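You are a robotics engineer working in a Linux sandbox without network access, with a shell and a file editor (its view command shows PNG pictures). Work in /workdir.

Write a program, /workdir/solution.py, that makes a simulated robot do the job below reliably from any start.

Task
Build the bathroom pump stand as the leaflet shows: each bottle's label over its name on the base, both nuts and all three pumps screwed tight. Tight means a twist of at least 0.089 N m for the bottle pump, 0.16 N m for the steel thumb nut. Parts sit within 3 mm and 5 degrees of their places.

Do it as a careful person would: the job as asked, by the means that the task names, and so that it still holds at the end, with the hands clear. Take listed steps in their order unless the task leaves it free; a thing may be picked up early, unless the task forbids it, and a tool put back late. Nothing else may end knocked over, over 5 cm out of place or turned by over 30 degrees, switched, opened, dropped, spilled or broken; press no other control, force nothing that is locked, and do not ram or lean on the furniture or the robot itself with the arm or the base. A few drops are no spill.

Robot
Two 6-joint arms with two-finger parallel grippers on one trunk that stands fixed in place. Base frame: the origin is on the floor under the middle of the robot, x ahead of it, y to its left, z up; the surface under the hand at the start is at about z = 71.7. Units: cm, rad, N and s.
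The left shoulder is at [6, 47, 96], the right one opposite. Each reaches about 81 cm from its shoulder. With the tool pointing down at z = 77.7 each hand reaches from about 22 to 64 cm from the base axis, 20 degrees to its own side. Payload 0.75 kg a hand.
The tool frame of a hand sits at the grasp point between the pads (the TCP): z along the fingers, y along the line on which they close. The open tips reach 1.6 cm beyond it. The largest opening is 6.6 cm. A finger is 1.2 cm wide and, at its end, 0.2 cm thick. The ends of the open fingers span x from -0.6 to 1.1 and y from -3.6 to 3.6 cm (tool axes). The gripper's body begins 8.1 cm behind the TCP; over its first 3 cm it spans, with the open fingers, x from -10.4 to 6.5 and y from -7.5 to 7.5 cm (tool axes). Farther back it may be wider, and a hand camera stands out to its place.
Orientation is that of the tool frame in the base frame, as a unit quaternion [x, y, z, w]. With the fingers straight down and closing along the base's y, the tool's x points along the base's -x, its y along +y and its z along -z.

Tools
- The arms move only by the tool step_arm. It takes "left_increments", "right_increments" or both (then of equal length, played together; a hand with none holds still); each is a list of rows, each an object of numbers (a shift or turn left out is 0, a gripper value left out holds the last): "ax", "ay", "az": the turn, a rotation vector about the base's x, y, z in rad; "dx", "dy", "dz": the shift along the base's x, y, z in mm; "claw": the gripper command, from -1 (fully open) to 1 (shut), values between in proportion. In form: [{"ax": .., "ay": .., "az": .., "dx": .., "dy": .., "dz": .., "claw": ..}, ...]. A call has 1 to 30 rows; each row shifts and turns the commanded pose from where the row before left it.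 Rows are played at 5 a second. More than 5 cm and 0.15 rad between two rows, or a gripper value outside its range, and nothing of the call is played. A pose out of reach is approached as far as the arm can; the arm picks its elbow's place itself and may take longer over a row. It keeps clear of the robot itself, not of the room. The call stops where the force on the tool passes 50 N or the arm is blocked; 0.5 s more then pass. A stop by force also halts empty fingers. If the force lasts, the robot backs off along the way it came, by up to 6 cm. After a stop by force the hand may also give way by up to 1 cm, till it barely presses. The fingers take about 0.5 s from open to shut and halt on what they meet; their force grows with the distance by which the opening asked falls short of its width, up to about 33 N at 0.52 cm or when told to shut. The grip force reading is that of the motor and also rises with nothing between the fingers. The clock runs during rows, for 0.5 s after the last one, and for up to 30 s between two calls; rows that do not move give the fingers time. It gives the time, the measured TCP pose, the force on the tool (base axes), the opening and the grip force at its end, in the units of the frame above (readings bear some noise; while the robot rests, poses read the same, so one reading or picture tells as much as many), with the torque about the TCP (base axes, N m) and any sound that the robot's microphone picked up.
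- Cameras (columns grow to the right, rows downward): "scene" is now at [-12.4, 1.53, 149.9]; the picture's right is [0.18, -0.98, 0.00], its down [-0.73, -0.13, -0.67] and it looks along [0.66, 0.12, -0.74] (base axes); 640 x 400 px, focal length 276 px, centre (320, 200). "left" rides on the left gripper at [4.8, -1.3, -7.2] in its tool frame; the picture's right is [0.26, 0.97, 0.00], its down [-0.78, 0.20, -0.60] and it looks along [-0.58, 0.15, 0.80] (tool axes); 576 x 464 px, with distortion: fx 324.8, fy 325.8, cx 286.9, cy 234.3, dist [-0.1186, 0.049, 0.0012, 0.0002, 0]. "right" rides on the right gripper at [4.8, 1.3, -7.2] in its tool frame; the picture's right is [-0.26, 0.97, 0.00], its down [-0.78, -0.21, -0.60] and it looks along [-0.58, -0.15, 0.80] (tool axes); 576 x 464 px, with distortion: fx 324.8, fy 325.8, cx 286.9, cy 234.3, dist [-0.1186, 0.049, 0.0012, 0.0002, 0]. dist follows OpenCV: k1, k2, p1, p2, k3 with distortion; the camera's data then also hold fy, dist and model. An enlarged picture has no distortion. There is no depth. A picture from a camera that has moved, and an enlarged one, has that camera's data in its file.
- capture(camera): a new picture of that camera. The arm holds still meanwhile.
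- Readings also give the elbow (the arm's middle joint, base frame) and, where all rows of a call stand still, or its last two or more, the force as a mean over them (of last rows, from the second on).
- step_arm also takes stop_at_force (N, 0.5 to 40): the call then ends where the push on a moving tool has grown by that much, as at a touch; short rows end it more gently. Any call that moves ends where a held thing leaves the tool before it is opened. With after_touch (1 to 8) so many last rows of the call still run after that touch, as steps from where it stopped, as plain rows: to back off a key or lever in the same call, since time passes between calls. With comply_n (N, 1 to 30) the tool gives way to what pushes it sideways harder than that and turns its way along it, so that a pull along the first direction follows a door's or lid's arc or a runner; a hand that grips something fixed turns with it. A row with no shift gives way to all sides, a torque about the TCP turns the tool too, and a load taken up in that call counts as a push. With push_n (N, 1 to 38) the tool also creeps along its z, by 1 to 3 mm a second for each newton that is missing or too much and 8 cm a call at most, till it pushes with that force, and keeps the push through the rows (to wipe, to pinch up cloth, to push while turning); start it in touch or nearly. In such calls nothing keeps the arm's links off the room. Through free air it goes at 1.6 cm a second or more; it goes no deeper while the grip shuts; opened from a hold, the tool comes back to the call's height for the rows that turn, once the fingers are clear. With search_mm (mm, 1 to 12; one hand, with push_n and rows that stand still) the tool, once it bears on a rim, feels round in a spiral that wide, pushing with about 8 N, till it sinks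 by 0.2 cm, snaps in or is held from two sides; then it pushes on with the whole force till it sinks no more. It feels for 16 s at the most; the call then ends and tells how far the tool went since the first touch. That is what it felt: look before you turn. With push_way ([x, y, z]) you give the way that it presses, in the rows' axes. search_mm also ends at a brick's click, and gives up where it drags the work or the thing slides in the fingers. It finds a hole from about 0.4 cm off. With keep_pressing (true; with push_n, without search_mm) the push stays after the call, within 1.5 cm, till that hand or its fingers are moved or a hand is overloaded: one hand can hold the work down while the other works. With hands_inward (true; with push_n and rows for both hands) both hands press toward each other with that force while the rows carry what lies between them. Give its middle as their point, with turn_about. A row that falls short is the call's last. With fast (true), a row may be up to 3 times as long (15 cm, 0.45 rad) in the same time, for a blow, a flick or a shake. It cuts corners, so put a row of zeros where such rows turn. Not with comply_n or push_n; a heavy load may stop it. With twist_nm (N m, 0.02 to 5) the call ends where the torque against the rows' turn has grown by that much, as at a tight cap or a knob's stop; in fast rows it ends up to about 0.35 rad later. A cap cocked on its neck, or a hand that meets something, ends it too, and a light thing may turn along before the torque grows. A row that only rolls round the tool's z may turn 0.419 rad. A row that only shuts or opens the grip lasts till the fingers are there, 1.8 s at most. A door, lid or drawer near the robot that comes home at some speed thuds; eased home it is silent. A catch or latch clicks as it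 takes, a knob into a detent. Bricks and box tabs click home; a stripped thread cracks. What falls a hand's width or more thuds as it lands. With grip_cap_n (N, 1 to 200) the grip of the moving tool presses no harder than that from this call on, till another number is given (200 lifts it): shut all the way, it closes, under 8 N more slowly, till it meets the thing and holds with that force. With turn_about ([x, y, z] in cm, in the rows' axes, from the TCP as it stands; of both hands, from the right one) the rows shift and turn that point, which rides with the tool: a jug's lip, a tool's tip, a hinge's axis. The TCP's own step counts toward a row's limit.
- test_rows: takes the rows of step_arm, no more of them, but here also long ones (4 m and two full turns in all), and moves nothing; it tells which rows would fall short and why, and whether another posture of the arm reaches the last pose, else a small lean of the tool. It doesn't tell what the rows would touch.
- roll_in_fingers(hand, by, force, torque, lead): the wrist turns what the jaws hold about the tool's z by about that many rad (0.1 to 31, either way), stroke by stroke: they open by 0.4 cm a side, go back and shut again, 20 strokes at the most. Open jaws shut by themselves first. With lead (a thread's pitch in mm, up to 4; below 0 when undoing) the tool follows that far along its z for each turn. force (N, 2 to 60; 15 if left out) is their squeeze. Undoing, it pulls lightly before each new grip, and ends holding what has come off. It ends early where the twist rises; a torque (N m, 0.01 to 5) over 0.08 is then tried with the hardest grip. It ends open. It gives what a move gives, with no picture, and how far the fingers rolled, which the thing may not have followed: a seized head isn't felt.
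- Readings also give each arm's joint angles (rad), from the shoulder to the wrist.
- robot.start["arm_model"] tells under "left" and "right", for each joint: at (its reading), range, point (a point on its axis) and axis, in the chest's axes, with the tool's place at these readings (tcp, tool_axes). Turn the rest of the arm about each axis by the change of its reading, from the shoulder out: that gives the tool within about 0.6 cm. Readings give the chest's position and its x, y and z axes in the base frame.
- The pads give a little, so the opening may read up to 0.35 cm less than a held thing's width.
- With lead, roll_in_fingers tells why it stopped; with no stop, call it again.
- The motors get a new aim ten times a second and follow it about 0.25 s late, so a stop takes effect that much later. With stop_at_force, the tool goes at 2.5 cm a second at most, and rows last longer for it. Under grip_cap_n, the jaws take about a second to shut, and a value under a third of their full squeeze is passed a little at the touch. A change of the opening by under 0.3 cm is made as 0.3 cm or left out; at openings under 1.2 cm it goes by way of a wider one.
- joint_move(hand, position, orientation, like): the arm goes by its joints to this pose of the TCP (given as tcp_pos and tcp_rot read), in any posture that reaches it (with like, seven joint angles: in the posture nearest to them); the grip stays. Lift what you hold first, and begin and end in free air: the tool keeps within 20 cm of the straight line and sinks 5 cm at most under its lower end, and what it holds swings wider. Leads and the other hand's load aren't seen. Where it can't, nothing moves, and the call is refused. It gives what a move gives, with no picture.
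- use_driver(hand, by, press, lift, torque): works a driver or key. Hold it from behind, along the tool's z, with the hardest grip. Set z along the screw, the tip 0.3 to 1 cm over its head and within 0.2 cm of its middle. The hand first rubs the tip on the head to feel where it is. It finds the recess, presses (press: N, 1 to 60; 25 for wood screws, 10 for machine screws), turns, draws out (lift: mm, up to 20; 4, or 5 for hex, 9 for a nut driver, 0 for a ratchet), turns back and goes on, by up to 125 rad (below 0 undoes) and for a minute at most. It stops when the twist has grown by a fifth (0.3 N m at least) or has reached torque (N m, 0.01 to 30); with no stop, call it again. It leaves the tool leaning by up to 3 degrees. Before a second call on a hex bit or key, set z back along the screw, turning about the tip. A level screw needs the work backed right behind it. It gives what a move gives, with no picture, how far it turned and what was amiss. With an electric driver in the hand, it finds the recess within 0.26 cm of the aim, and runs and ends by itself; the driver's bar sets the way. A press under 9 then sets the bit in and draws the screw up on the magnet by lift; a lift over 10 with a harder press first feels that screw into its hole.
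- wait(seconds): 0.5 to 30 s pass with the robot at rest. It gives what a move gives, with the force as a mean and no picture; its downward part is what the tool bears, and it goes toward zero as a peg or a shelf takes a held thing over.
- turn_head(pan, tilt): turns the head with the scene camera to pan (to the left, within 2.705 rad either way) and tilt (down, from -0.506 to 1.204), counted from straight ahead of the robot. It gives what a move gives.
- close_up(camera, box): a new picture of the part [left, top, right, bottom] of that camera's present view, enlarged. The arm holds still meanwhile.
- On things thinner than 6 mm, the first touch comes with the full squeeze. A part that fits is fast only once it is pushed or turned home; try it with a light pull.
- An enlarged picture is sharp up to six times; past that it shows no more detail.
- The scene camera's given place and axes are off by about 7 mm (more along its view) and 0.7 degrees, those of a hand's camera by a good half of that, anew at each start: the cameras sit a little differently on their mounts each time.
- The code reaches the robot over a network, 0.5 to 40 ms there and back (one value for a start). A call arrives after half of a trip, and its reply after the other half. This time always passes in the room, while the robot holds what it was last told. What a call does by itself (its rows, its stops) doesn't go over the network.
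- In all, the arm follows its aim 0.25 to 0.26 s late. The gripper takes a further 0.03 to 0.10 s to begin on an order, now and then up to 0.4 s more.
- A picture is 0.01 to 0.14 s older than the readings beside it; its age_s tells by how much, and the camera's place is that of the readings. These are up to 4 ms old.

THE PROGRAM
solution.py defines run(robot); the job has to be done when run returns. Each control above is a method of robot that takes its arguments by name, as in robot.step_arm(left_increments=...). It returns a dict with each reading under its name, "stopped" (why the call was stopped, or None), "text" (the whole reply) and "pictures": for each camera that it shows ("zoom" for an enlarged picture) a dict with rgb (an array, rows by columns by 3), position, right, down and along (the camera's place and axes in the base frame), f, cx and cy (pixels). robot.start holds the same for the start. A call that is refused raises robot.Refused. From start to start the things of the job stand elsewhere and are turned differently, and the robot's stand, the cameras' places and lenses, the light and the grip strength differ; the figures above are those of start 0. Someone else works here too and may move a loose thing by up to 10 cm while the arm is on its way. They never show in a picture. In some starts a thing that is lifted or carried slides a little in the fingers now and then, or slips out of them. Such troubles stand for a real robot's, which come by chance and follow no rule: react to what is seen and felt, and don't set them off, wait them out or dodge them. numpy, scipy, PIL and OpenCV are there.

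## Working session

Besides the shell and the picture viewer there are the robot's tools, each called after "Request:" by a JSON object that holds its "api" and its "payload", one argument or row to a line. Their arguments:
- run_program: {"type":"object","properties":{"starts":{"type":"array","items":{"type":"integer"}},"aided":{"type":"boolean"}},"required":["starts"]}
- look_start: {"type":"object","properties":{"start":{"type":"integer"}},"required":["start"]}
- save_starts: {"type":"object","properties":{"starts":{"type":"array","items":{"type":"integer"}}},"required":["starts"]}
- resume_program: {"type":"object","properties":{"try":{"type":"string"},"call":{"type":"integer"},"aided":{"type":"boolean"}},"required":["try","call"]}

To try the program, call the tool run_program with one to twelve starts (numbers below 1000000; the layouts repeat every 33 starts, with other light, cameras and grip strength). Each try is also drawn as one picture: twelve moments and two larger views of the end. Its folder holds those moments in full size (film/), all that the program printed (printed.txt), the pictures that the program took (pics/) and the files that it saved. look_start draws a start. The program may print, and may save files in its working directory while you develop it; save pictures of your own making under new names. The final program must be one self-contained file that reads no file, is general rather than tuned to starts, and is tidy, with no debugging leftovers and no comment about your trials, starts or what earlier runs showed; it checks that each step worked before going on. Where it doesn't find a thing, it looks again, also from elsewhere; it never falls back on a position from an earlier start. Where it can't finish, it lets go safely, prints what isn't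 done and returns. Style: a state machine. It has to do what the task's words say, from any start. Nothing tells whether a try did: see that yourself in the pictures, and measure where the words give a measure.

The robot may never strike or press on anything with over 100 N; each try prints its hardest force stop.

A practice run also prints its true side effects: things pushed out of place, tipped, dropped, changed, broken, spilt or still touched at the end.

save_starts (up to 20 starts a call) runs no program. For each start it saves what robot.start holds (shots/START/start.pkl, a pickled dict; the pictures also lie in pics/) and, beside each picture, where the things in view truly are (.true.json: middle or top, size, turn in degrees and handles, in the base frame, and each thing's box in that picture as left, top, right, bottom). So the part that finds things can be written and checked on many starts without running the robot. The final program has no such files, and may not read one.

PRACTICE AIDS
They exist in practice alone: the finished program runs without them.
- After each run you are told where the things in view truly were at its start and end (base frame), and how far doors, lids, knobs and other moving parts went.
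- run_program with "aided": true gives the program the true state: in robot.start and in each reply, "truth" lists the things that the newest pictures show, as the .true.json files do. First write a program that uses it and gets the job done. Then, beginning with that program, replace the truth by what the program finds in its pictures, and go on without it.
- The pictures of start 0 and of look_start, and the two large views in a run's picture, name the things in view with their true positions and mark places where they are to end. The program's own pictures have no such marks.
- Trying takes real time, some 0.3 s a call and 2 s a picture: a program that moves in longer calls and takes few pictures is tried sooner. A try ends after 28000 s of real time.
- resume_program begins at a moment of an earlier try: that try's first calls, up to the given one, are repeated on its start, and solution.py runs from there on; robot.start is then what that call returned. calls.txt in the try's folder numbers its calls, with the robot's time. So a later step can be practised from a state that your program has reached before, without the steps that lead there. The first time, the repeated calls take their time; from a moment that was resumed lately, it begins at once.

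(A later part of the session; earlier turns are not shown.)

```bash
cd /workdir && wc -l src/*.py && ls runs | tail -15
```

```text
   267 src/a_geometry.py
   174 src/b_parts.py
   180 src/c_view.py
   122 src/d_search.py
   362 src/e_arm.py
   251 src/f_world.py
   445 src/g_plan.py
   647 src/h_eyes.py
   560 src/i_job.py
  3008 total
048_start64
048_start91
048_start93
049_start103
049_start114
049_start115
049_start124
049_start126
049_start148
049_start157
049_start159
049_start91
049_start93
049_start94
049_start95
```

```bash
cd /workdir && cat src/h_eyes.py
```

```text
class Driver:
    """Moves the arms along planned ways, one at a time while the other is parked."""

    PADS, LEEWAY = shift(PAD_X / 2, 0, 1), np.array([0.04, 0.04, 0.11, 0.025, 0.025, 0.025])

    def __init__(self, rig, planner):
        self.rig, self.planner = rig, planner

    @staticmethod
    def pass_through(arm, tool, offsets):
        """Goes straight from one shift of this tool pose to the next."""
        corners, path = [arm.tool] + [pose(offset) @ tool for offset in offsets], []
        for a, b in zip(corners, corners[1:]):
            path += path[-1:] + arm.line(a, b, np.clip(norm(b[:3, 3] - a[:3, 3]) / 4, 0.6, 1.8))
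        arm.follow(path)

    def withdraw(self, arm):
        """Draws the hand out to free air; where no way is known, lifts it with the joints that have play."""
        way = self.planner.escape(arm)
        if way:
            self.pass_through(arm, arm.tool, way)
        else:
            slope = arm.jacobian(arm.q) * np.c_[[1, 1, 1, 15, 15, 15]]
            stiffness = np.diag(np.where(arm.slack(arm.q)[:6] < 0.1, 1e4, 10))
            arm.follow(arm.sweep(arm.q, arm.q + 4 * np.linalg.solve(slope.T @ slope + stiffness, slope[2]), 1.0))

    def get_clear(self, arm):
        obstacles = self.planner.world.solids(arm.load and arm.load.thing)
        if self.planner.room(arm, arm.q, arm.opening, obstacles, load=arm.load) < 0.6 * FREE:
            self.withdraw(arm)

    def park(self, arm):
        if np.abs(arm.q - PARK).max() > 0.2:
            self._travel(arm, PARK)

    def travel(self, arm, q):
        for other in self.rig.arms:
            if other is not arm:
                self.park(other)
        self._travel(arm, q)

    def _travel(self, arm, q):
        self.get_clear(arm)
        postures = q is not None and (self.planner.travel(arm, q) or self.planner.travel(arm, q, 1.8))
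        if not postures:
            raise Mishap("the arm finds no free way")
        arm.glide(postures)

    def reach(self, arm, tool, way):
        """Leads the open hand in along its way, to this tool pose."""
        near = unit(way[0]) * min(2.5, norm(way[0]))
        if norm(way[0]) > 3.5:
            self.pass_through(arm, tool, [near])
        arm.steer(self.PADS, pose(near) @ tool @ self.PADS, self.LEEWAY * (1, 1, 3, 1, 1, 1), 0.18, 3)
        arm.follow(arm.line(arm.tool, pose(0.04 * near) @ tool, 0.7), free=False)
        short = norm(arm.tool[:3, 3] - tool[:3, 3])
        arm.take_stock()
        if short > 0.6:
            arm.follow(arm.line(arm.tool, nudged(arm.tool, 0.6 / short * difference(tool, arm.tool)), 0.3), free=False)
            if norm(arm.tool[:3, 3] - tool[:3, 3]) > short - 0.2:
                raise Mishap("the fingers have met something")
        misses = (arm.steer(self.PADS, tool @ self.PADS, k * self.LEEWAY, k * 0.1, 4) for k in (1, 1.6))
        if all(norm(miss[:3]) > 0.27 for miss in misses):
            raise Mishap("the fingers don't get to their place")


# ---------------------------------------------------------------------------------------------
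# Looking for things and at them
# ---------------------------------------------------------------------------------------------

def warmth(colours):
    """How much more red than blue these colours are."""
    colours = np.asarray(colours)
    return np.median((colours[:, 0] - colours[:, 2]) / (colours[:, 0] + colours[:, 2] + 10))


def lettering(view, face, others):
    """How strongly a bottle's face shows lines of print, or None if the view doesn't show it well."""
    x, z = np.meshgrid(np.linspace(-1.55, 1.55, 40), np.linspace(8.0, 3.6, 56))
    points = put(face, np.stack([x, np.full_like(x, -BOTTLE_HALF), z], -1))
    if unit(points[28, 20] - view.eye) @ face[:3, 1] < 0.3 or not view.shows(points[::5, ::13].reshape(-1, 3), others).all():
        return None
    light = cv2.blur(np.log(view.sample(view.project(points)).sum(2) + 30), (7, 1))
    return np.sqrt(np.mean(cv2.morphologyEx(light, cv2.MORPH_BLACKHAT, np.ones((11, 1))) ** 2))


def pump_likeness(where, view, others):
    """A pump's collar and head are dark, and its tube isn't."""
    def darkness(places, least):
        points = np.array([put(where, (0, 0, z)) + aside * across for z, aside in places])
        seen = view.look_up(points + unit(view.eye - points), others, view.dark)
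        return np.sum(seen) / max(len(seen), least)

    across = unit(np.cross(where[:3, 2], view.eye - where[:3, 3]))
    collar = list(itertools.product((0.35, 0.8, 1.25), (-1.15, -0.6, 0, 0.6, 1.15)))
    head, tube = list(itertools.product((3.65, 4.0), (-0.65, 0, 0.65))), [(z, 0) for z in (-1.5, -2, -4, -6, -8)]
    return 0.5 * min(0, darkness(collar + head, 14) - 0.7) - 0.3 * darkness(tube, 1)


def nut_likeness(where, view, others):
    """The upper end of a nut that stands is plain, with a darker hole."""
    if abs(where[2, 2]) < 0.9:
        return 0.04
    z, radii = (NUT_TOP, (0.6, 0.9)) if where[2, 2] > 0 else (0, (0.5, 0.6))
    end, hole = (np.log(np.reshape(view.look_up(put(where, points), others), (-1, 3)).sum(1) + 30) for points in
                 (np.vstack([disc_corners(0, 0, z, radius) for radius in radii]), disc_corners(0, 0, z, 0.1, 4)))
    if len(end) < 4:
        return -0.25
    depth = np.median(end) - hole.mean() if len(hole) else 0.3
    return 0.3 * np.mean(np.abs(end - np.median(end)) < 0.12) + 0.25 * np.clip(depth, 0, 0.8) - 0.34


def fallen_nuts(shape, rests, charts, count):
    """Candidates for a nut that has fallen over, sought finely wherever something is like a nut."""
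    spots = [where[:2, 3] for score, where in candidates(shape, [EYE], charts, count) if score > 0.7]
    return [found for spot in spots for found in
            candidates(shape, rests, [FineChart(c.view, (spot - 2.5, spot + 2.5), c.table, c.solids) for c in charts], 2)]


def merit(kind, fit, views, others):
    """A fit's quality, with what the shades of a small part add to it or take from it."""
    likeness = {"pump": pump_likeness, "nut": nut_likeness}.get(kind.name)
    return fit.quality + (max(likeness(fit.pose, view, others) for view in views) if likeness else 0)


def spout_evidence(where, view, others):
    """How much a view speaks for, or against, the straight edges of a pump's spout at this pose."""
    axis = put(where, spaced((0, -1.2, SPOUT_Z), (0, -2.7, SPOUT_Z), 0.1))
    across = np.cross(where[:3, 1], unit(view.eye - axis[0]))
    tip = put(where, (0, 0.35 - SPOUT_END, SPOUT_Z)) + np.outer(np.linspace(-0.2, 0.2, 5), unit(across))
    total, others = 0, others + [PUMP_BODY.solid.at(where)]
    for line, outward, weight in ((axis, unit(across), 1), (axis, -unit(across), 1), (tip, -where[:3, 1], 0.5)):
        shown = view.shows(line + 0.4 * outward, others)
        if shown.sum() > 2:
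            strip = np.log(view.sample(view.project(line[shown, None] + np.outer(np.arange(0.2, 0.57, 0.04), outward))) + 20)
            rise = strip[:, 2:] - strip[:, :-2]
            sharpness = norm(rise.mean(0), axis=1).max() / (norm(rise.std(0), axis=1).mean() + 0.03)
            total += weight * shown.mean() * norm(across) * (sharpness - 1.5) / (sharpness + 0.75)
    return total


def spout_turn(where, views, others, trust=0.0):
    """The pump's pose turned about its axis to where the views show the spout; trust speaks for no turn."""
    return where @ turn_z(max(np.arange(-52, 53) * 0.06, key=lambda angle: trust * np.exp(-30 * angle ** 2)
                              + sum(spout_evidence(where @ turn_z(angle), view, others) for view in views)))


class Eyes:
    """Takes pictures, and keeps the world up to date with what they show."""

    def __init__(self, rig, world, driver):
        self.rig, self.world, self.driver, self.planner = rig, world, driver, driver.planner
        self.lenses = rig.robot.start["pictures"]
        self.scene_reading, self.scene_error = camera_pose(self.lenses["scene"]), EYE
        self.overview, self.refuted, self.stand_seen, self.drift = None, [], None, None

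    def turn_head(self, tilt):
        self.rig.call("turn_head", pan=0.0, tilt=tilt)
        self.scene_reading = camera_pose(self.rig.call("capture", camera="scene")["pictures"]["scene"])

    def _enlarge(self, name, middle, share):
        size = np.array(self.lenses[name]["rgb"].shape[1::-1])
        low = np.clip(middle - share * size / 2, 0, (1 - share) * size)
        box = np.r_[low, np.minimum(low + share * size, size)].tolist()
        return self.rig.call("close_up", camera=name, box=box)["pictures"]["zoom"]

    def _picture(self, name, camera, points, margin):
        """A picture that shows these points as large as is of use."""
        whole = View(self.lenses[name], camera)
        pixels, scale = np.clip(whole.project(points), 0, whole.size), whole.f / norm(points.mean(0) - whole.eye)
        share = ((np.ptp(pixels, axis=0) + 2 * margin * scale) / whole.size).max()
        return self._enlarge(name, (pixels.min(0) + pixels.max(0)) / 2, min(1.0, max(share, scale / 45, 1 / 6)))

    def _arms(self):
        """The arms' solids, which hide things from the scene camera."""
        return [solid for arm in self.rig.arms for solid in
                arm.parts(arm.q, arm.opening) + [FOREARM_SOLID.at(arm.frames(arm.q)[0] @ turn_y(0.2))]]

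    def hand(self, arm, points, margin=2.5):
        camera = arm.camera(arm.q)
        return View(self._picture(arm.side, camera, points, margin), camera, arm.parts(arm.q, arm.opening)[:1])

    def scene(self, points, margin=2.5):
        camera = self.scene_reading @ self.scene_error
        return View(self._picture("scene", camera, points, margin), camera, self._arms())

    def survey(self):
        """One fine picture of the whole table, put together from enlarged parts."""
        whole = View(self.lenses["scene"], self.scene_reading @ self.scene_error)
        pixels = whole.project(box_corners((*ZONE[0], self.world.table), (*ZONE[1], self.world.table + 14)))
        low, high = np.clip([pixels.min(0), pixels.max(0)], 0, whole.size)
        share = whole.f / 900
        tile = share * whole.size
        columns, rows = (spaced([a + t / 2], [b - t / 2], 0.85 * t)[:, 0] for a, b, t in zip(low, high, tile))
        parts = [self._enlarge("scene", np.array([x, y]), share) for y in rows for x in columns]
        self.overview = View(stitch(parts), whole.camera, self._arms())
        return self.overview

    def look_at(self, points, distance, others, wish, arms=None, margin=2.5, room=3.0):
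        """Brings a hand's camera to where it sees these points; gives its view, or None."""
        for arm in arms or sorted(self.rig.arms, key=lambda a: norm(a.shoulder - points.mean(0))):
            q = self.planner.viewpoint(arm, points, distance, others, wish, room)
            if q is not None:
                self.driver.travel(arm, q)
                return self.hand(arm, points, margin)
        return None

    def _search(self, thing, rests, views, zone, count=8, demand=1.0):
        """Fits the thing wherever the views suggest it; gives the credible poses, the best first."""
        kind, world = thing.kind, self.world
        shape, members = world.stand() if thing is world.base else (kind.sketch, [thing])
        others = world.solids(*members, *(world.mounted if thing is world.base else []))
        rivals = [t for t in world.things if t.solid and t not in members and t.slot is None
                  and {t.kind.name, kind.name} != {"nut", "pump"}]
        twins, found = [t for t in rivals if t.kind is kind and thing in world.pumps], []
        blocks = [t.solid for t in rivals] + ([world.rest] if world.rest and thing in world.nuts else [])
        charts = [Chart(view, zone, world.table, others) for view in views]
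        fits = [(score, Fit(shape, where, views, kind.spread(where), 0.5, others))
                for pattern in ([shape] if thing is world.base else kind.patterns)
                for score, where in (fallen_nuts if rests is NUT_FALLEN else candidates)(pattern, rests, charts, count)]
        for rank, (score, fit) in enumerate(sorted(fits, key=lambda pair: -pair[0] - pair[1].quality)):
            if (rank < 4 or thing in world.nuts) and fit.quality > 0.2:
                fit = refitted(fit, shape, views, kind.spread(fit.pose), others)
            shown = fit.count / max(1, sum(len(shape.outline(fit.pose, view.camera)[0]) for view in views))
            solid, worth = shape.solid.at(fit.pose), merit(kind, fit, views, others)
            if (worth > demand * kind.quality + 0.2 * max(0, 0.7 - shown) and shown > 0.3
                    and not any(solid.clashes(block) for block in blocks)
                    and not any(solid.hides(t.solid.cores, views[0].eye).mean() > 0.45 for t in twins)
                    and self._is_new(thing, fit.pose, self.refuted)):
                found.append((score + worth, fit.pose))
        return [where for _, where in sorted(found, key=lambda pair: -pair[0])]

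    def _is_new(self, thing, where, refuted=()):
        """Tells whether a pose is neither that of a like thing nor one that has been refuted, twice if it is large."""
        def count(places):
            return sum(kind is thing.kind and norm((where - other)[:3, 2:]) < 1.5 for kind, other in places)

        world = self.world
        taken = [(t.kind, t.pose) for t in world.parts if t.solid and t is not thing]
        if world.plate.solid:
            taken += [(KINDS["nut"], world.plate.pose @ shift(x, 0, -0.9)) for x in world.pockets]
        return not count(taken) and count(refuted) < (1 if thing in world.nuts + world.pumps else 2)

    def refute(self, thing):
        """Loses a thing, and for a while doesn't take anything in that place for it."""
        self.refuted.append((thing.kind, thing.pose))
        thing.lose()

    def _adopt(self, thing, where):
        """Takes a newly found pose. Nothing sinks into what bears it, and no end changes places with its like."""
        world = self.world
        if thing.last_pose is not None and thing in (world.base, world.holder):
            where = max((where, where @ turn_z(PI)), key=lambda m: np.sum(m[:3, :3] * thing.last_pose[:3, :3]))
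        if thing in world.nuts + world.pumps:
            where = shift(z=max(world.table - 0.1 - thing.kind.sketch.solid.at(where).low[2], 0)) @ where
        if thing is world.plate and abs(where[2, 3] - world.table - REST_HEIGHT) < 0.6:
            where = shift(z=max(world.table + REST_HEIGHT - 0.1 - where[2, 3], 0)) @ where
            world.rest = REST.solid.at(where @ shift(z=-REST_HEIGHT))
        if thing is world.base:
            where = self.stand_seen = levelled(where)
            world.move(thing, where)
        thing.set_pose(where)

    def find(self, view, things, zone=ZONE):
        """Searches a view for those of these things that are lost; at last a weak likeness does for large ones."""
        small = [t for t in self.world.pumps + self.world.nuts if t in things]
        large = [t for t in things if t not in small]
< truncated lines 270-391 >
...r more sides, and loses it if it isn't there."""
        world, views = self.world, []
        faces = [thing.pose @ turn for turn in turned(EYE, 2 * PI, PI / 2)] if thing in world.bottles else []

        def wish(toward, _):
            cost = 1.5 * np.abs(toward[..., 2] - 0.85)
            for earlier in views:
                apart = norm(toward - unit(earlier.eye - thing.solid.points.mean(0)), axis=-1)
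                cost = cost + 7 * np.clip(1 - apart / 0.7, 0, 1)
            return cost - sum(1.5 * (toward @ face[:3, 1] < -0.4) for face in faces)

        while len(views) < (5 if faces else 2):
            points = thing.solid.points[::len(thing.solid.points) // 40]
            view = self.look_at(points, thing.kind.distance, world.solids(thing), wish)
            views += [view] if view else []
            if (len(views) > 1 or not view) and not self._locate(thing, views or [self.scene(points)]):
                self.refute(thing)
                return
            if len(views) > 1 and thing in world.bottles:
                faces = self._read_label(thing, views)
            if not view:
                break
        thing.examined, thing.unexplored = True, 1.0
        if world.holder.solid and thing is not world.holder:
            self.adjust(world.holder, views, (0.4, 0.4, 0.2, 0.003, 0.003, 0.02), 60)
        for view in views[:2]:
            self.find(view, world.nuts + world.pumps, (thing.solid.low[:2] - 6, thing.solid.high[:2] + 6))

    def adjust(self, thing, views, spread, least=15):
        """Corrects a thing's pose a little; tells False if it should show in these views and doesn't."""
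        fit = Fit(thing.shape, thing.pose, views, spread, 0.5, self.world.solids(thing))
        if fit.count >= least and fit.quality > 0.8 * thing.kind.quality:
            self._adopt(thing, fit.pose)
            return True
        return fit.count < least

    def _track_stand(self, view):
        """Follows the stand in a view of the scene camera; tells False if it should show and doesn't."""
        shape, members = self.world.stand()
        others, last = self.world.solids(*members), shift(z=self.world.table - self.stand_seen[2, 3]) @ self.stand_seen

        def fitted(guess):
            return Fit(shape, guess, [view], (1, 1, 0.003, 1e-4, 1e-4, 0.08), 0.6, others)

        fit = fitted(last)
        if fit.count < 90:
            return True
        if fit.quality < 0.66:
            guesses = [last @ shift(x, y) for x, y in ((0.7, 0), (-0.7, 0), (0, 0.7), (0, -0.7))]
            if fit.quality < 0.5:
                chart = Chart(view, (last[:2, 3] - 7, last[:2, 3] + 7), self.world.table)
                rests = turned(pose(axes=last[:3, :3]) @ turn_z(-0.42), 0.87, 0.03)
                guesses += [where for _, where in candidates(shape, rests, [chart], 4)]
            fit = max([fit] + [fitted(guess) for guess in guesses], key=lambda f: f.quality + 0.03 * (f is fit))
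        if fit.quality > 0.38:
            self._adopt(self.world.base, fit.pose)
        return fit.quality > 0.38

    def stand_stays(self, since):
        """Tells whether the scene camera still sees the stand at a pose in which it saw it before."""
        found = self._track_stand(self.scene(FINISHED_STAND.at(self.world.base.pose).points, 0.5))
        return found and norm(difference(self.stand_seen, since) * (1, 1, 1, 0, 0, POST_X)) < 0.35

    def see_stand(self, arm, spot):
        """Finds where the stand is for this arm, above all at this spot; gives both cameras' views."""
        world, load = self.world, arm.load and arm.load.thing
        if load:
            world.move(load, arm.tool @ inv(arm.load.grasp.tool))
        if not (self.drift and self.drift.holds_for(arm)):
            self.drift = Drift(arm)
        points = FINISHED_STAND.at(world.base.pose).points
        far, near = self.scene(np.vstack([points, load.solid.points]) if load else points, 0.5), self.hand(arm, points, 20)
        if not self._track_stand(far):
            raise Mishap("the stand isn't where it was")
        seen, (shape, members) = self.stand_seen, world.stand()
        fit = Fit(shape, nudged(seen, self.drift.nudge), [near], (0.15, 0.15, 0.05, 0.002, 0.002, 0.006), 0.45,
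                  world.solids(*members), spot)
        if fit.count > 15 and fit.quality > 0.5:
            self.drift.add(seen, fit, difference(fit.pose, seen), spot, (0.04, 0.04, 0.08, 0.01, 0.01, 0.004))
        if load:
            fit = self._fit_swing(arm, far, seen @ inv(nudged(seen, self.drift.nudge)), (0.2, 0.2, 0.04))
            if fit:
                self.drift.add(seen, fit, difference(load.pose, fit.pose), spot, (0.05, 0.05, 0.08, 0.03, 0.03, 0.004))
        world.move(world.base, nudged(seen, self.drift.nudge))
        far.camera = world.base.pose @ inv(seen) @ far.camera
        return [near, far]

    def _fit_mounted(self, thing, guess, views):
        """The pose of a part that should be on the stand, or None if it isn't there."""
        others, spread = self.world.solids(thing), (0.15, 0.15, 0.3, 0.03, 0.03, 0.08)
        foot = shift(z=self.world.table - guess[2, 3]) @ levelled(guess)
        if thing in self.world.nuts:
            starts = [guess] + [foot @ shift(z=NUT_SEAT + rise) for rise in (0, NUT_TRAVEL / 2, NUT_TRAVEL)]
            fits = [Fit(NUT, start, views, spread, 0.4, others) for start in starts]
            guess = starts[np.argmax([f.quality + 0.08 * (f is fits[0]) for f in fits])]
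        if thing in self.world.pumps:
            starts = [guess] + [foot @ shift(z=PUMP_SEAT + rise) for rise in (0, PUMP_TRAVEL)]
            starts += [foot @ turn @ shift(0, -0.2, SEAT + BOTTLE_TOP + 0.1) @ turn_x(0.12) @ turn.T
                       for turn in turned(EYE, 2 * PI, PI / 4)]
            fits = [Fit(PUMP_BODY, start, views, (*spread[:5], 0.001), 0.4, others) for start in starts]
            guess = spout_turn(max(fits, key=lambda f: f.quality + 0.05 * (f is fits[0])).pose, views, others, 0.6)
        fit = Fit(thing.kind.shape, guess, views, spread, 0.3 if thing in self.world.pumps else 0.4, others)
        if fit.quality < thing.kind.quality and thing.kind.name in ASKEW:
            chart = Chart(views[-1], (guess[:2, 3] - 1.8, guess[:2, 3] + 1.8), self.world.table, others)
            upright = levelled(pose((0, 0, guess[2, 3] - self.world.table), guess[:3, :3]))
            starts = [found for local in ASKEW[thing.kind.name]
                      for found in candidates(thing.kind.patterns[0], [upright @ local], [chart], 1)]
            for _, start in sorted(starts, key=lambda pair: -pair[0])[:10]:
                other = Fit(thing.kind.shape, start, views, (0.5, 0.5, 0.1, 0.1, 0.1, 0.1), 0.5, others)
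                fit = other if other.quality > max(fit.quality + 0.08, 0.9 * thing.kind.quality) else fit
        return fit.pose if fit.quality > 0.75 * thing.kind.quality else None

    def see_mounted(self, arm, thing):
        local = inv(self.world.base.pose) @ thing.pose
        views = self.see_stand(arm, thing.pose)
        return self._fit_mounted(thing, self.world.base.pose @ local, views)

    def misplaced(self):
        """The mounted parts that the scene camera doesn't find in their places."""
        views = [self.scene(FINISHED_STAND.at(self.world.base.pose).points, 0.5)]
        seen = {thing: self._fit_mounted(thing, thing.pose, views) for thing in self.world.mounted}
        return [thing for thing, where in seen.items() if where is None or self.world.slot_at(thing, where) is None]

    def see_load(self, arm):
        """Finds how the thing in the hand sits in the fingers."""
        (thing, grasp, *_), tool = arm.load, arm.tool
        if not arm.holds:
            raise Mishap(f"the {thing.name} has left the fingers")
        self.world.move(thing, tool @ inv(grasp.tool))
        kind, others, pads = thing.kind, self.world.solids(thing), tool @ Driver.PADS
        view, best = self.hand(arm, thing.solid.points, 1.0), None

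        def fitted(guess):
            return Fit(thing.shape, guess, [view], (0.3, 0.1, 0.3, 0.02, 0.06, 0.03), 0.5, others, pads)

        for slip, tilt in ((0, 0), (0.7, 0), (0, 0.15), (0, -0.15), (0.5, 0.3), (0.5, -0.3), (0, 0.5), (0, -0.5)):
            fit = fitted(shift(z=-slip) @ pads @ turn_y(tilt) @ inv(pads) @ thing.pose)
            if best is None or fit.quality > max(best.quality + 0.12, 0.9 * kind.quality):
                best = fit
            if best.quality > kind.quality:
                break
        if kind.name == "bottle" and grasp.width < 3:
            best = max([best] + [fitted(best.pose @ turn_z(yaw)) for yaw in (-0.1, 0.1)],
                       key=lambda f: (f.quality - 0.5 + 0.03 * (f is best)) * f.count)
        if best.quality < 0.55 * kind.quality:
            raise Mishap(f"the {thing.name} sits oddly in the fingers")
        self._set_load(arm, best.pose)
        if thing in self.world.pumps:
            self._fit_swing(arm, self.scene(thing.solid.points), EYE, (0.4, 0.4, 0.3))

    def _set_load(self, arm, where):
        self.world.move(arm.load.thing, where)
        arm.load = arm.load._replace(grasp=arm.load.grasp._replace(tool=inv(where) @ arm.tool))

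    def _fit_swing(self, arm, view, error, spread):
        """Fits the load in a view with this error, and notes how a long one has swung in the fingers; or None."""
        thing, pads = arm.load.thing, error @ arm.tool @ Driver.PADS
        long = thing in self.world.bottles + self.world.pumps
        pivot = pose(pads[:3, 3]) @ turn_z(heading(pads[:3, 1]))
        spread += (0.05, 0.012, 0.012) if long else (0.008, 0.008, 0.01)
        fits = [Fit(thing.shape, pivot @ turn_x(swing) @ inv(pivot) @ error @ thing.pose, [view], spread, 0.5,
                    self.world.solids(thing), pivot) for swing in ((0, -0.05, 0.05) if long else (0,))]
        fit = max(fits, key=lambda f: f.quality + 0.04 * (f is fits[0]))
        if fit.count < (35 if long else 15) or fit.quality < 0.56:
            return None
        if long:
            swing, pads = difference(fit.pose, error @ thing.pose) * (0, 0, 0, 1, 1, 0), arm.tool @ Driver.PADS
            self._set_load(arm, nudged(pads, swing) @ inv(pads) @ thing.pose)
        return fit

    def _fit_base(self, view, guess=None):
        """Fits the base, near a guess or anywhere, in a view whose camera may be centimetres off; or None."""
        zone, rests, starts = ZONE, self.world.base.kind.rests[0], []
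        if guess is not None:
            zone, starts = (guess[:2, 3] - 9, guess[:2, 3] + 9), [guess]
            rests = turned(pose(axes=guess[:3, :3]) @ turn_z(-0.21), 0.45, 0.03)
        for _, where in candidates(BASE, rests, [Chart(view, zone, self.world.table)], 3):
            starts += [pose(nearer * unit(view.eye - where[:3, 3])) @ where for nearer in (0, -2.2, 2.2)]
        fits = [Fit(BASE, start, [view], (3, 3, 3, 0.15, 0.15, 0.15), 1.1) for start in starts]
        return max((fit for fit in fits if fit.quality > 0.5), key=lambda fit: fit.quality, default=None)

    def first_survey(self):
        """Finds the large things, on a table that is as high as the scene camera shows the base."""
        world, view = self.world, self.survey()
        for thing in world.things:
            thing.lose()
        fit = self._fit_base(view)
        if fit:
            world.table = fit.pose[2, 3]
            self._adopt(world.base, fit.pose)
        self.find(view, [world.leaflet, world.holder, world.base, world.plate] + world.bottles)

    def calibrate(self):
        """Finds the errors of arms and cameras from sights of the base; tells whether they agree."""
        world = self.world
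        for arm in self.rig.arms:
            arm.set_errors(np.zeros(len(ERROR_SPREAD)))
        calibration, views = Calibration(self.rig.arms, levelled(world.base.pose)), []
        points, others = world.base.solid.points[::25], world.solids(world.base)

        def from_afar():
            view = self.scene(points, 3.5)
            view.screens += others
            return self._fit_base(view, world.base.pose)

        before = from_afar()
        for arm in self.rig.arms if before else []:
            postures = []

            def wish(toward, joints):
                apart = [norm((joints - q) * (1.5, 1, 1, 1.2, 1, 0.5), axis=-1) for q in postures]
                return 6 * np.clip(0.68 - toward[..., 2], 0, 1) - 4 * np.min(apart + [0 * joints[..., 0] + 1.3], 0)

            while len(postures) < 12 and sum(sight[0] is arm for sight in calibration.sights) < 8:
                view = self.look_at(points, 36, others, wish, [arm], 5, 6)
                if not view:
                    return False
                postures.append(arm.q)
                fit = self._fit_base(view, calibration.base)
                if fit and fit.quality > 0.55:
                    calibration.sights.append(calibration.sight(arm, arm.reading, view, fit))
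                    views.append((view, fit.pose))
                    calibration.update()
            self.driver.park(arm)
        after = len(views) >= 12 and np.median(norm(calibration.misfits(), axis=1)) < 4 and from_afar()
        sight = unit(world.base.pose[:3, 3] - self.overview.eye)
        if not after or norm(np.cross(sight, difference(after.pose, before.pose)[:3])) > 0.3:
            return False
        self._correct_scene(after, calibration.base)
        for thing in world.things:
            thing.lose()
        world.table, world.rest = calibration.base[2, 3], None
        self.stand_seen = calibration.base @ self._read_base(views)
        world.base.set_pose(self.stand_seen)
        return True

    def _correct_scene(self, fit, truth):
        """Corrects the scene camera's pose so that what it saw as this fit lies at its true pose."""
        camera = self.scene_reading @ self.scene_error
        slope = lever(camera, pose(fit.pose[:3, 3]))
        weight = 0.1 * slope.T @ fit.information
        prior = np.diag(1 / np.square([0.7, 0.7, 0.9, 0.012, 0.012, 0.012]))
        change = np.linalg.solve(weight @ slope + prior, weight @ difference(truth, fit.pose))
        self.scene_error = inv(self.scene_reading) @ nudged(camera, change)

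    def _read_base(self, views):
        """Reads the coloured names, which lie in the pockets' back halves; gives the turn to the base's front."""
        def tint(x, y):
            strip = spaced((x - 1.7, y, POCKET_FLOOR + 0.05), (x + 1.7, y, POCKET_FLOOR + 0.05), 0.3)
            return warmth([colour for view, where in views
                           for colour in view.look_up(put(where, strip), [BASE.solid.at(where)])] or [np.ones(3)])

        places = np.array([-POCKET_PITCH, 0, POCKET_PITCH])
        tints = {side: [tint(side * x, side * 1.5) for x in places] for side in (1, -1)}
        side = max(tints, key=lambda key: np.ptp(tints[key]))
        self.world.pockets = list(places[np.argsort(tints[side])])
        return turn_z(0 if side == 1 else PI)
```

```bash
cd /workdir && sed -n 268,393p src/h_eyes.py
```

```text
        small = [t for t in self.world.pumps + self.world.nuts if t in things]
        large = [t for t in things if t not in small]
        fallen = [t for t in things if t.moves or np.mean(t.unexplored) < 0.7]
        for group, demand, sought in ((0, 1, large), (1, 1, large), (0, 0.8, large), (0, 1, small), (1, 1, small),
                                      (2, 1, fallen)):
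            failed, lost = set(), [t for t in sought if t.pose is None and group < len(t.kind.rests)]
            while any(t.kind not in failed for t in lost):
                thing = next(t for t in lost if t.kind not in failed)
                found = self._search(thing, thing.kind.rests[group], [view], zone, demand=demand)
                lost.remove(thing)
                if found:
                    self._adopt(thing, found[0])
                    failed.clear()
                else:
                    failed.add(thing.kind)
                    lost.append(thing)

    def _find_on_stand(self):
        """Looks in the free slots for each lost part that has been handled."""
        world = self.world
        lost = [t for t in world.parts if t.pose is None and t.moves]
        views = lost and [self.scene(FINISHED_STAND.at(world.base.pose).points, 1.5)]
        for thing in lost:
            for slot in {round(slot[0, 3]): slot for slot in world.slots(thing)[0][::-1]}.values():
                seen = self._fit_mounted(thing, world.base.pose @ slot, views)
                if seen is None and thing.twisted > 2 * PI:
                    seen = world.base.pose @ slot
                if seen is not None and self._is_new(thing, seen, self.refuted):
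                    thing.set_pose(seen)
                    break

    def review(self):
        """Looks over the table: drops what is no longer there, finds what is lost, notes where it is bare."""
        world, view = self.world, self.survey()
        if world.base.solid and not self._track_stand(view):
            world.base.lose()
        self.find(view, [world.base])
        held = [arm.load.thing for arm in self.rig.arms if arm.load]
        for thing in [t for t in [world.holder, world.leaflet] + world.loose if t.solid and t not in held]:
            shape = thing.kind.sketch
            fit = Fit(shape, thing.pose, [view], (0.4, 0.4, 0.1, 0.02, 0.02, 0.03), 0.7, world.solids(thing))
            if fit.count > 0.5 * len(shape.outline(thing.pose, view.camera)[0]):
                if fit.quality < 0.6 * thing.kind.quality or norm(difference(fit.pose, thing.pose)) > 1.0:
                    thing.lose()
        if world.base.solid:
            self._find_on_stand()
        self.find(view, world.things)
        points = world.grid + UP * world.table
        shown = view.shows(points, world.solids())
        world.unseen = np.where(world.shrunk(view.shows(points + UP, world.solids())).ravel(), 0.05, 1.0)
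        if world.base.solid:
            tints = view.look_up(points[shown]) + 1
            tints /= tints.sum(1, keepdims=True)
            near = norm(points[shown] - world.base.pose[:3, 3], axis=1).argsort()[:250]
            world.bare[shown] |= norm(tints - np.median(tints[near], 0), axis=1) < 0.025

    def explore(self, thing):
        """Looks with a hand's camera where a lost thing is most likely to be hidden."""
        world = self.world
        points, solids = world.grid + UP * (world.table + 1), world.solids()
        outside = np.min([solid.distance(points) for solid in solids], 0) > 0.3
        in_reach = np.min([norm(points - arm.shoulder, axis=1) for arm in self.rig.arms], 0) < 76
        weight = world.unseen * thing.unexplored * outside * in_reach
        anchor = world.holder.last_pose if thing.last_pose is None and thing in world.pumps else thing.last_pose
        if anchor is not None:
            weight *= 0.1 + np.exp(-norm(points - anchor[:3, 3], axis=1) / 12)
        heaps = cv2.GaussianBlur(weight.reshape(world.grid_shape), (0, 0), 2.5).ravel()
        middle = points[(heaps * weight ** 0.2).argmax()]
        apart = norm(points - middle, axis=1)
        wanted = (apart < 9) & (weight > 0.3 * weight[apart < 9].max())
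        thing.unexplored = thing.unexplored * np.where(wanted, 0.4, 1)
        view = self.look_at(points[wanted], 33, solids, lambda toward, _: 2 * (1 - toward[..., 2]), margin=12)
        if view:
            self.find(view, world.things, (middle[:2] - 20, middle[:2] + 20))
            for lost in [t for t in world.things if t.pose is None]:
                lost.unexplored = lost.unexplored * np.where(view.shows(points, solids, 40) & (apart < 16), 0.15, 1)

    def _locate(self, thing, views):
        """Finds the exact pose of a thing that is near where it was thought; tells whether it is there."""
        kind, others, on_stand = thing.kind, self.world.solids(thing), self.world.on_stand(thing.pose)
        seen = self._fit_mounted(thing, thing.pose, views) if on_stand else None
        if seen is not None:
            thing.set_pose(seen)
            return True
        fits = [Fit(kind.sketch, thing.pose, views, LOOSE if on_stand else kind.spread(thing.pose), 0.8, others)]
        if kind.name == "nut":
            fits.append(Fit(NUT, fits[0].pose @ NUT_FLIPPED, views, kind.spread(thing.pose), 0.8, others))
        for rests in kind.rests:
            if max(min(fit.quality, merit(kind, fit, views, others)) for fit in fits) > max(kind.quality + 0.12, 0.75):
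                break
            found = self._search(thing, rests, views[:2], (thing.pose[:2, 3] - 6, thing.pose[:2, 3] + 6), 4, 0.85)
            found.sort(key=lambda where: norm(where[:3, 3] - thing.pose[:3, 3]) // 2.5)
            fits += [Fit(kind.sketch, where, views, kind.spread(where), 0.3, others) for where in found[:1]]
        fit = max(fits, key=lambda f: merit(kind, f, views, others))
        singly = (merit(kind, Fit(kind.sketch, fit.pose, [view], UPRIGHT, 0.4, others), [view], others) for view in views)
        there = merit(kind, fit, views, others) > 0.85 * kind.quality or min(singly) > kind.quality
        if not there or not self._is_new(thing, fit.pose):
            return False
        if kind.name == "pump":
            fit = Fit(PUMP, spout_turn(fit.pose, views, others), views, LOOSE, 0.2, others)
        self._adopt(thing, fit.pose)
        return True

    def _read_label(self, bottle, views):
        """Turns the bottle's pose to its label; gives the faces that are still in question."""
        faces, others = [bottle.pose @ turn for turn in turned(EYE, 2 * PI, PI / 2)], self.world.solids(bottle)
        band = np.vstack([put(face, [(x, -BOTTLE_HALF, z) for x in (-1.2, 0, 1.2) for z in (9.3, 10.2)]) for face in faces])
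        colours = [colour for view in views for colour in view.look_up(band, self.world.solids())]
        bottle.warmth = warmth(colours) if colours else bottle.warmth
        readings = [[mark for mark in (lettering(view, face, others) for view in views) if mark is not None] for face in faces]
        marks = np.array([np.mean(reading) if reading else np.nan for reading in readings])
        open_faces = [face for face, mark in zip(faces, marks) if not mark < 0.025]
        if np.nan_to_num(marks).max() > 0.045 or not np.isnan(marks).any():
            open_faces = [faces[np.nanargmax(marks)]]
        bottle.set_pose(open_faces[0])
        bottle.front_known = len(open_faces) == 1
        if bottle.front_known:
            fits = [Fit(bottle.shape, bottle.pose @ turn_z(yaw), views, bottle.kind.spread(bottle.pose), 0.3, others)
                    for yaw in (0, -0.08, 0.08)]
            bottle.set_pose(max(fits, key=lambda fit: fit.quality).pose)
        return [] if bottle.front_known else open_faces

    def examine(self, thing):
        """Looks at a thing closely from two or more sides, and loses it if it isn't there."""
        world, views = self.world, []
        faces = [thing.pose @ turn for turn in turned(EYE, 2 * PI, PI / 2)] if thing in world.bottles else []
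```

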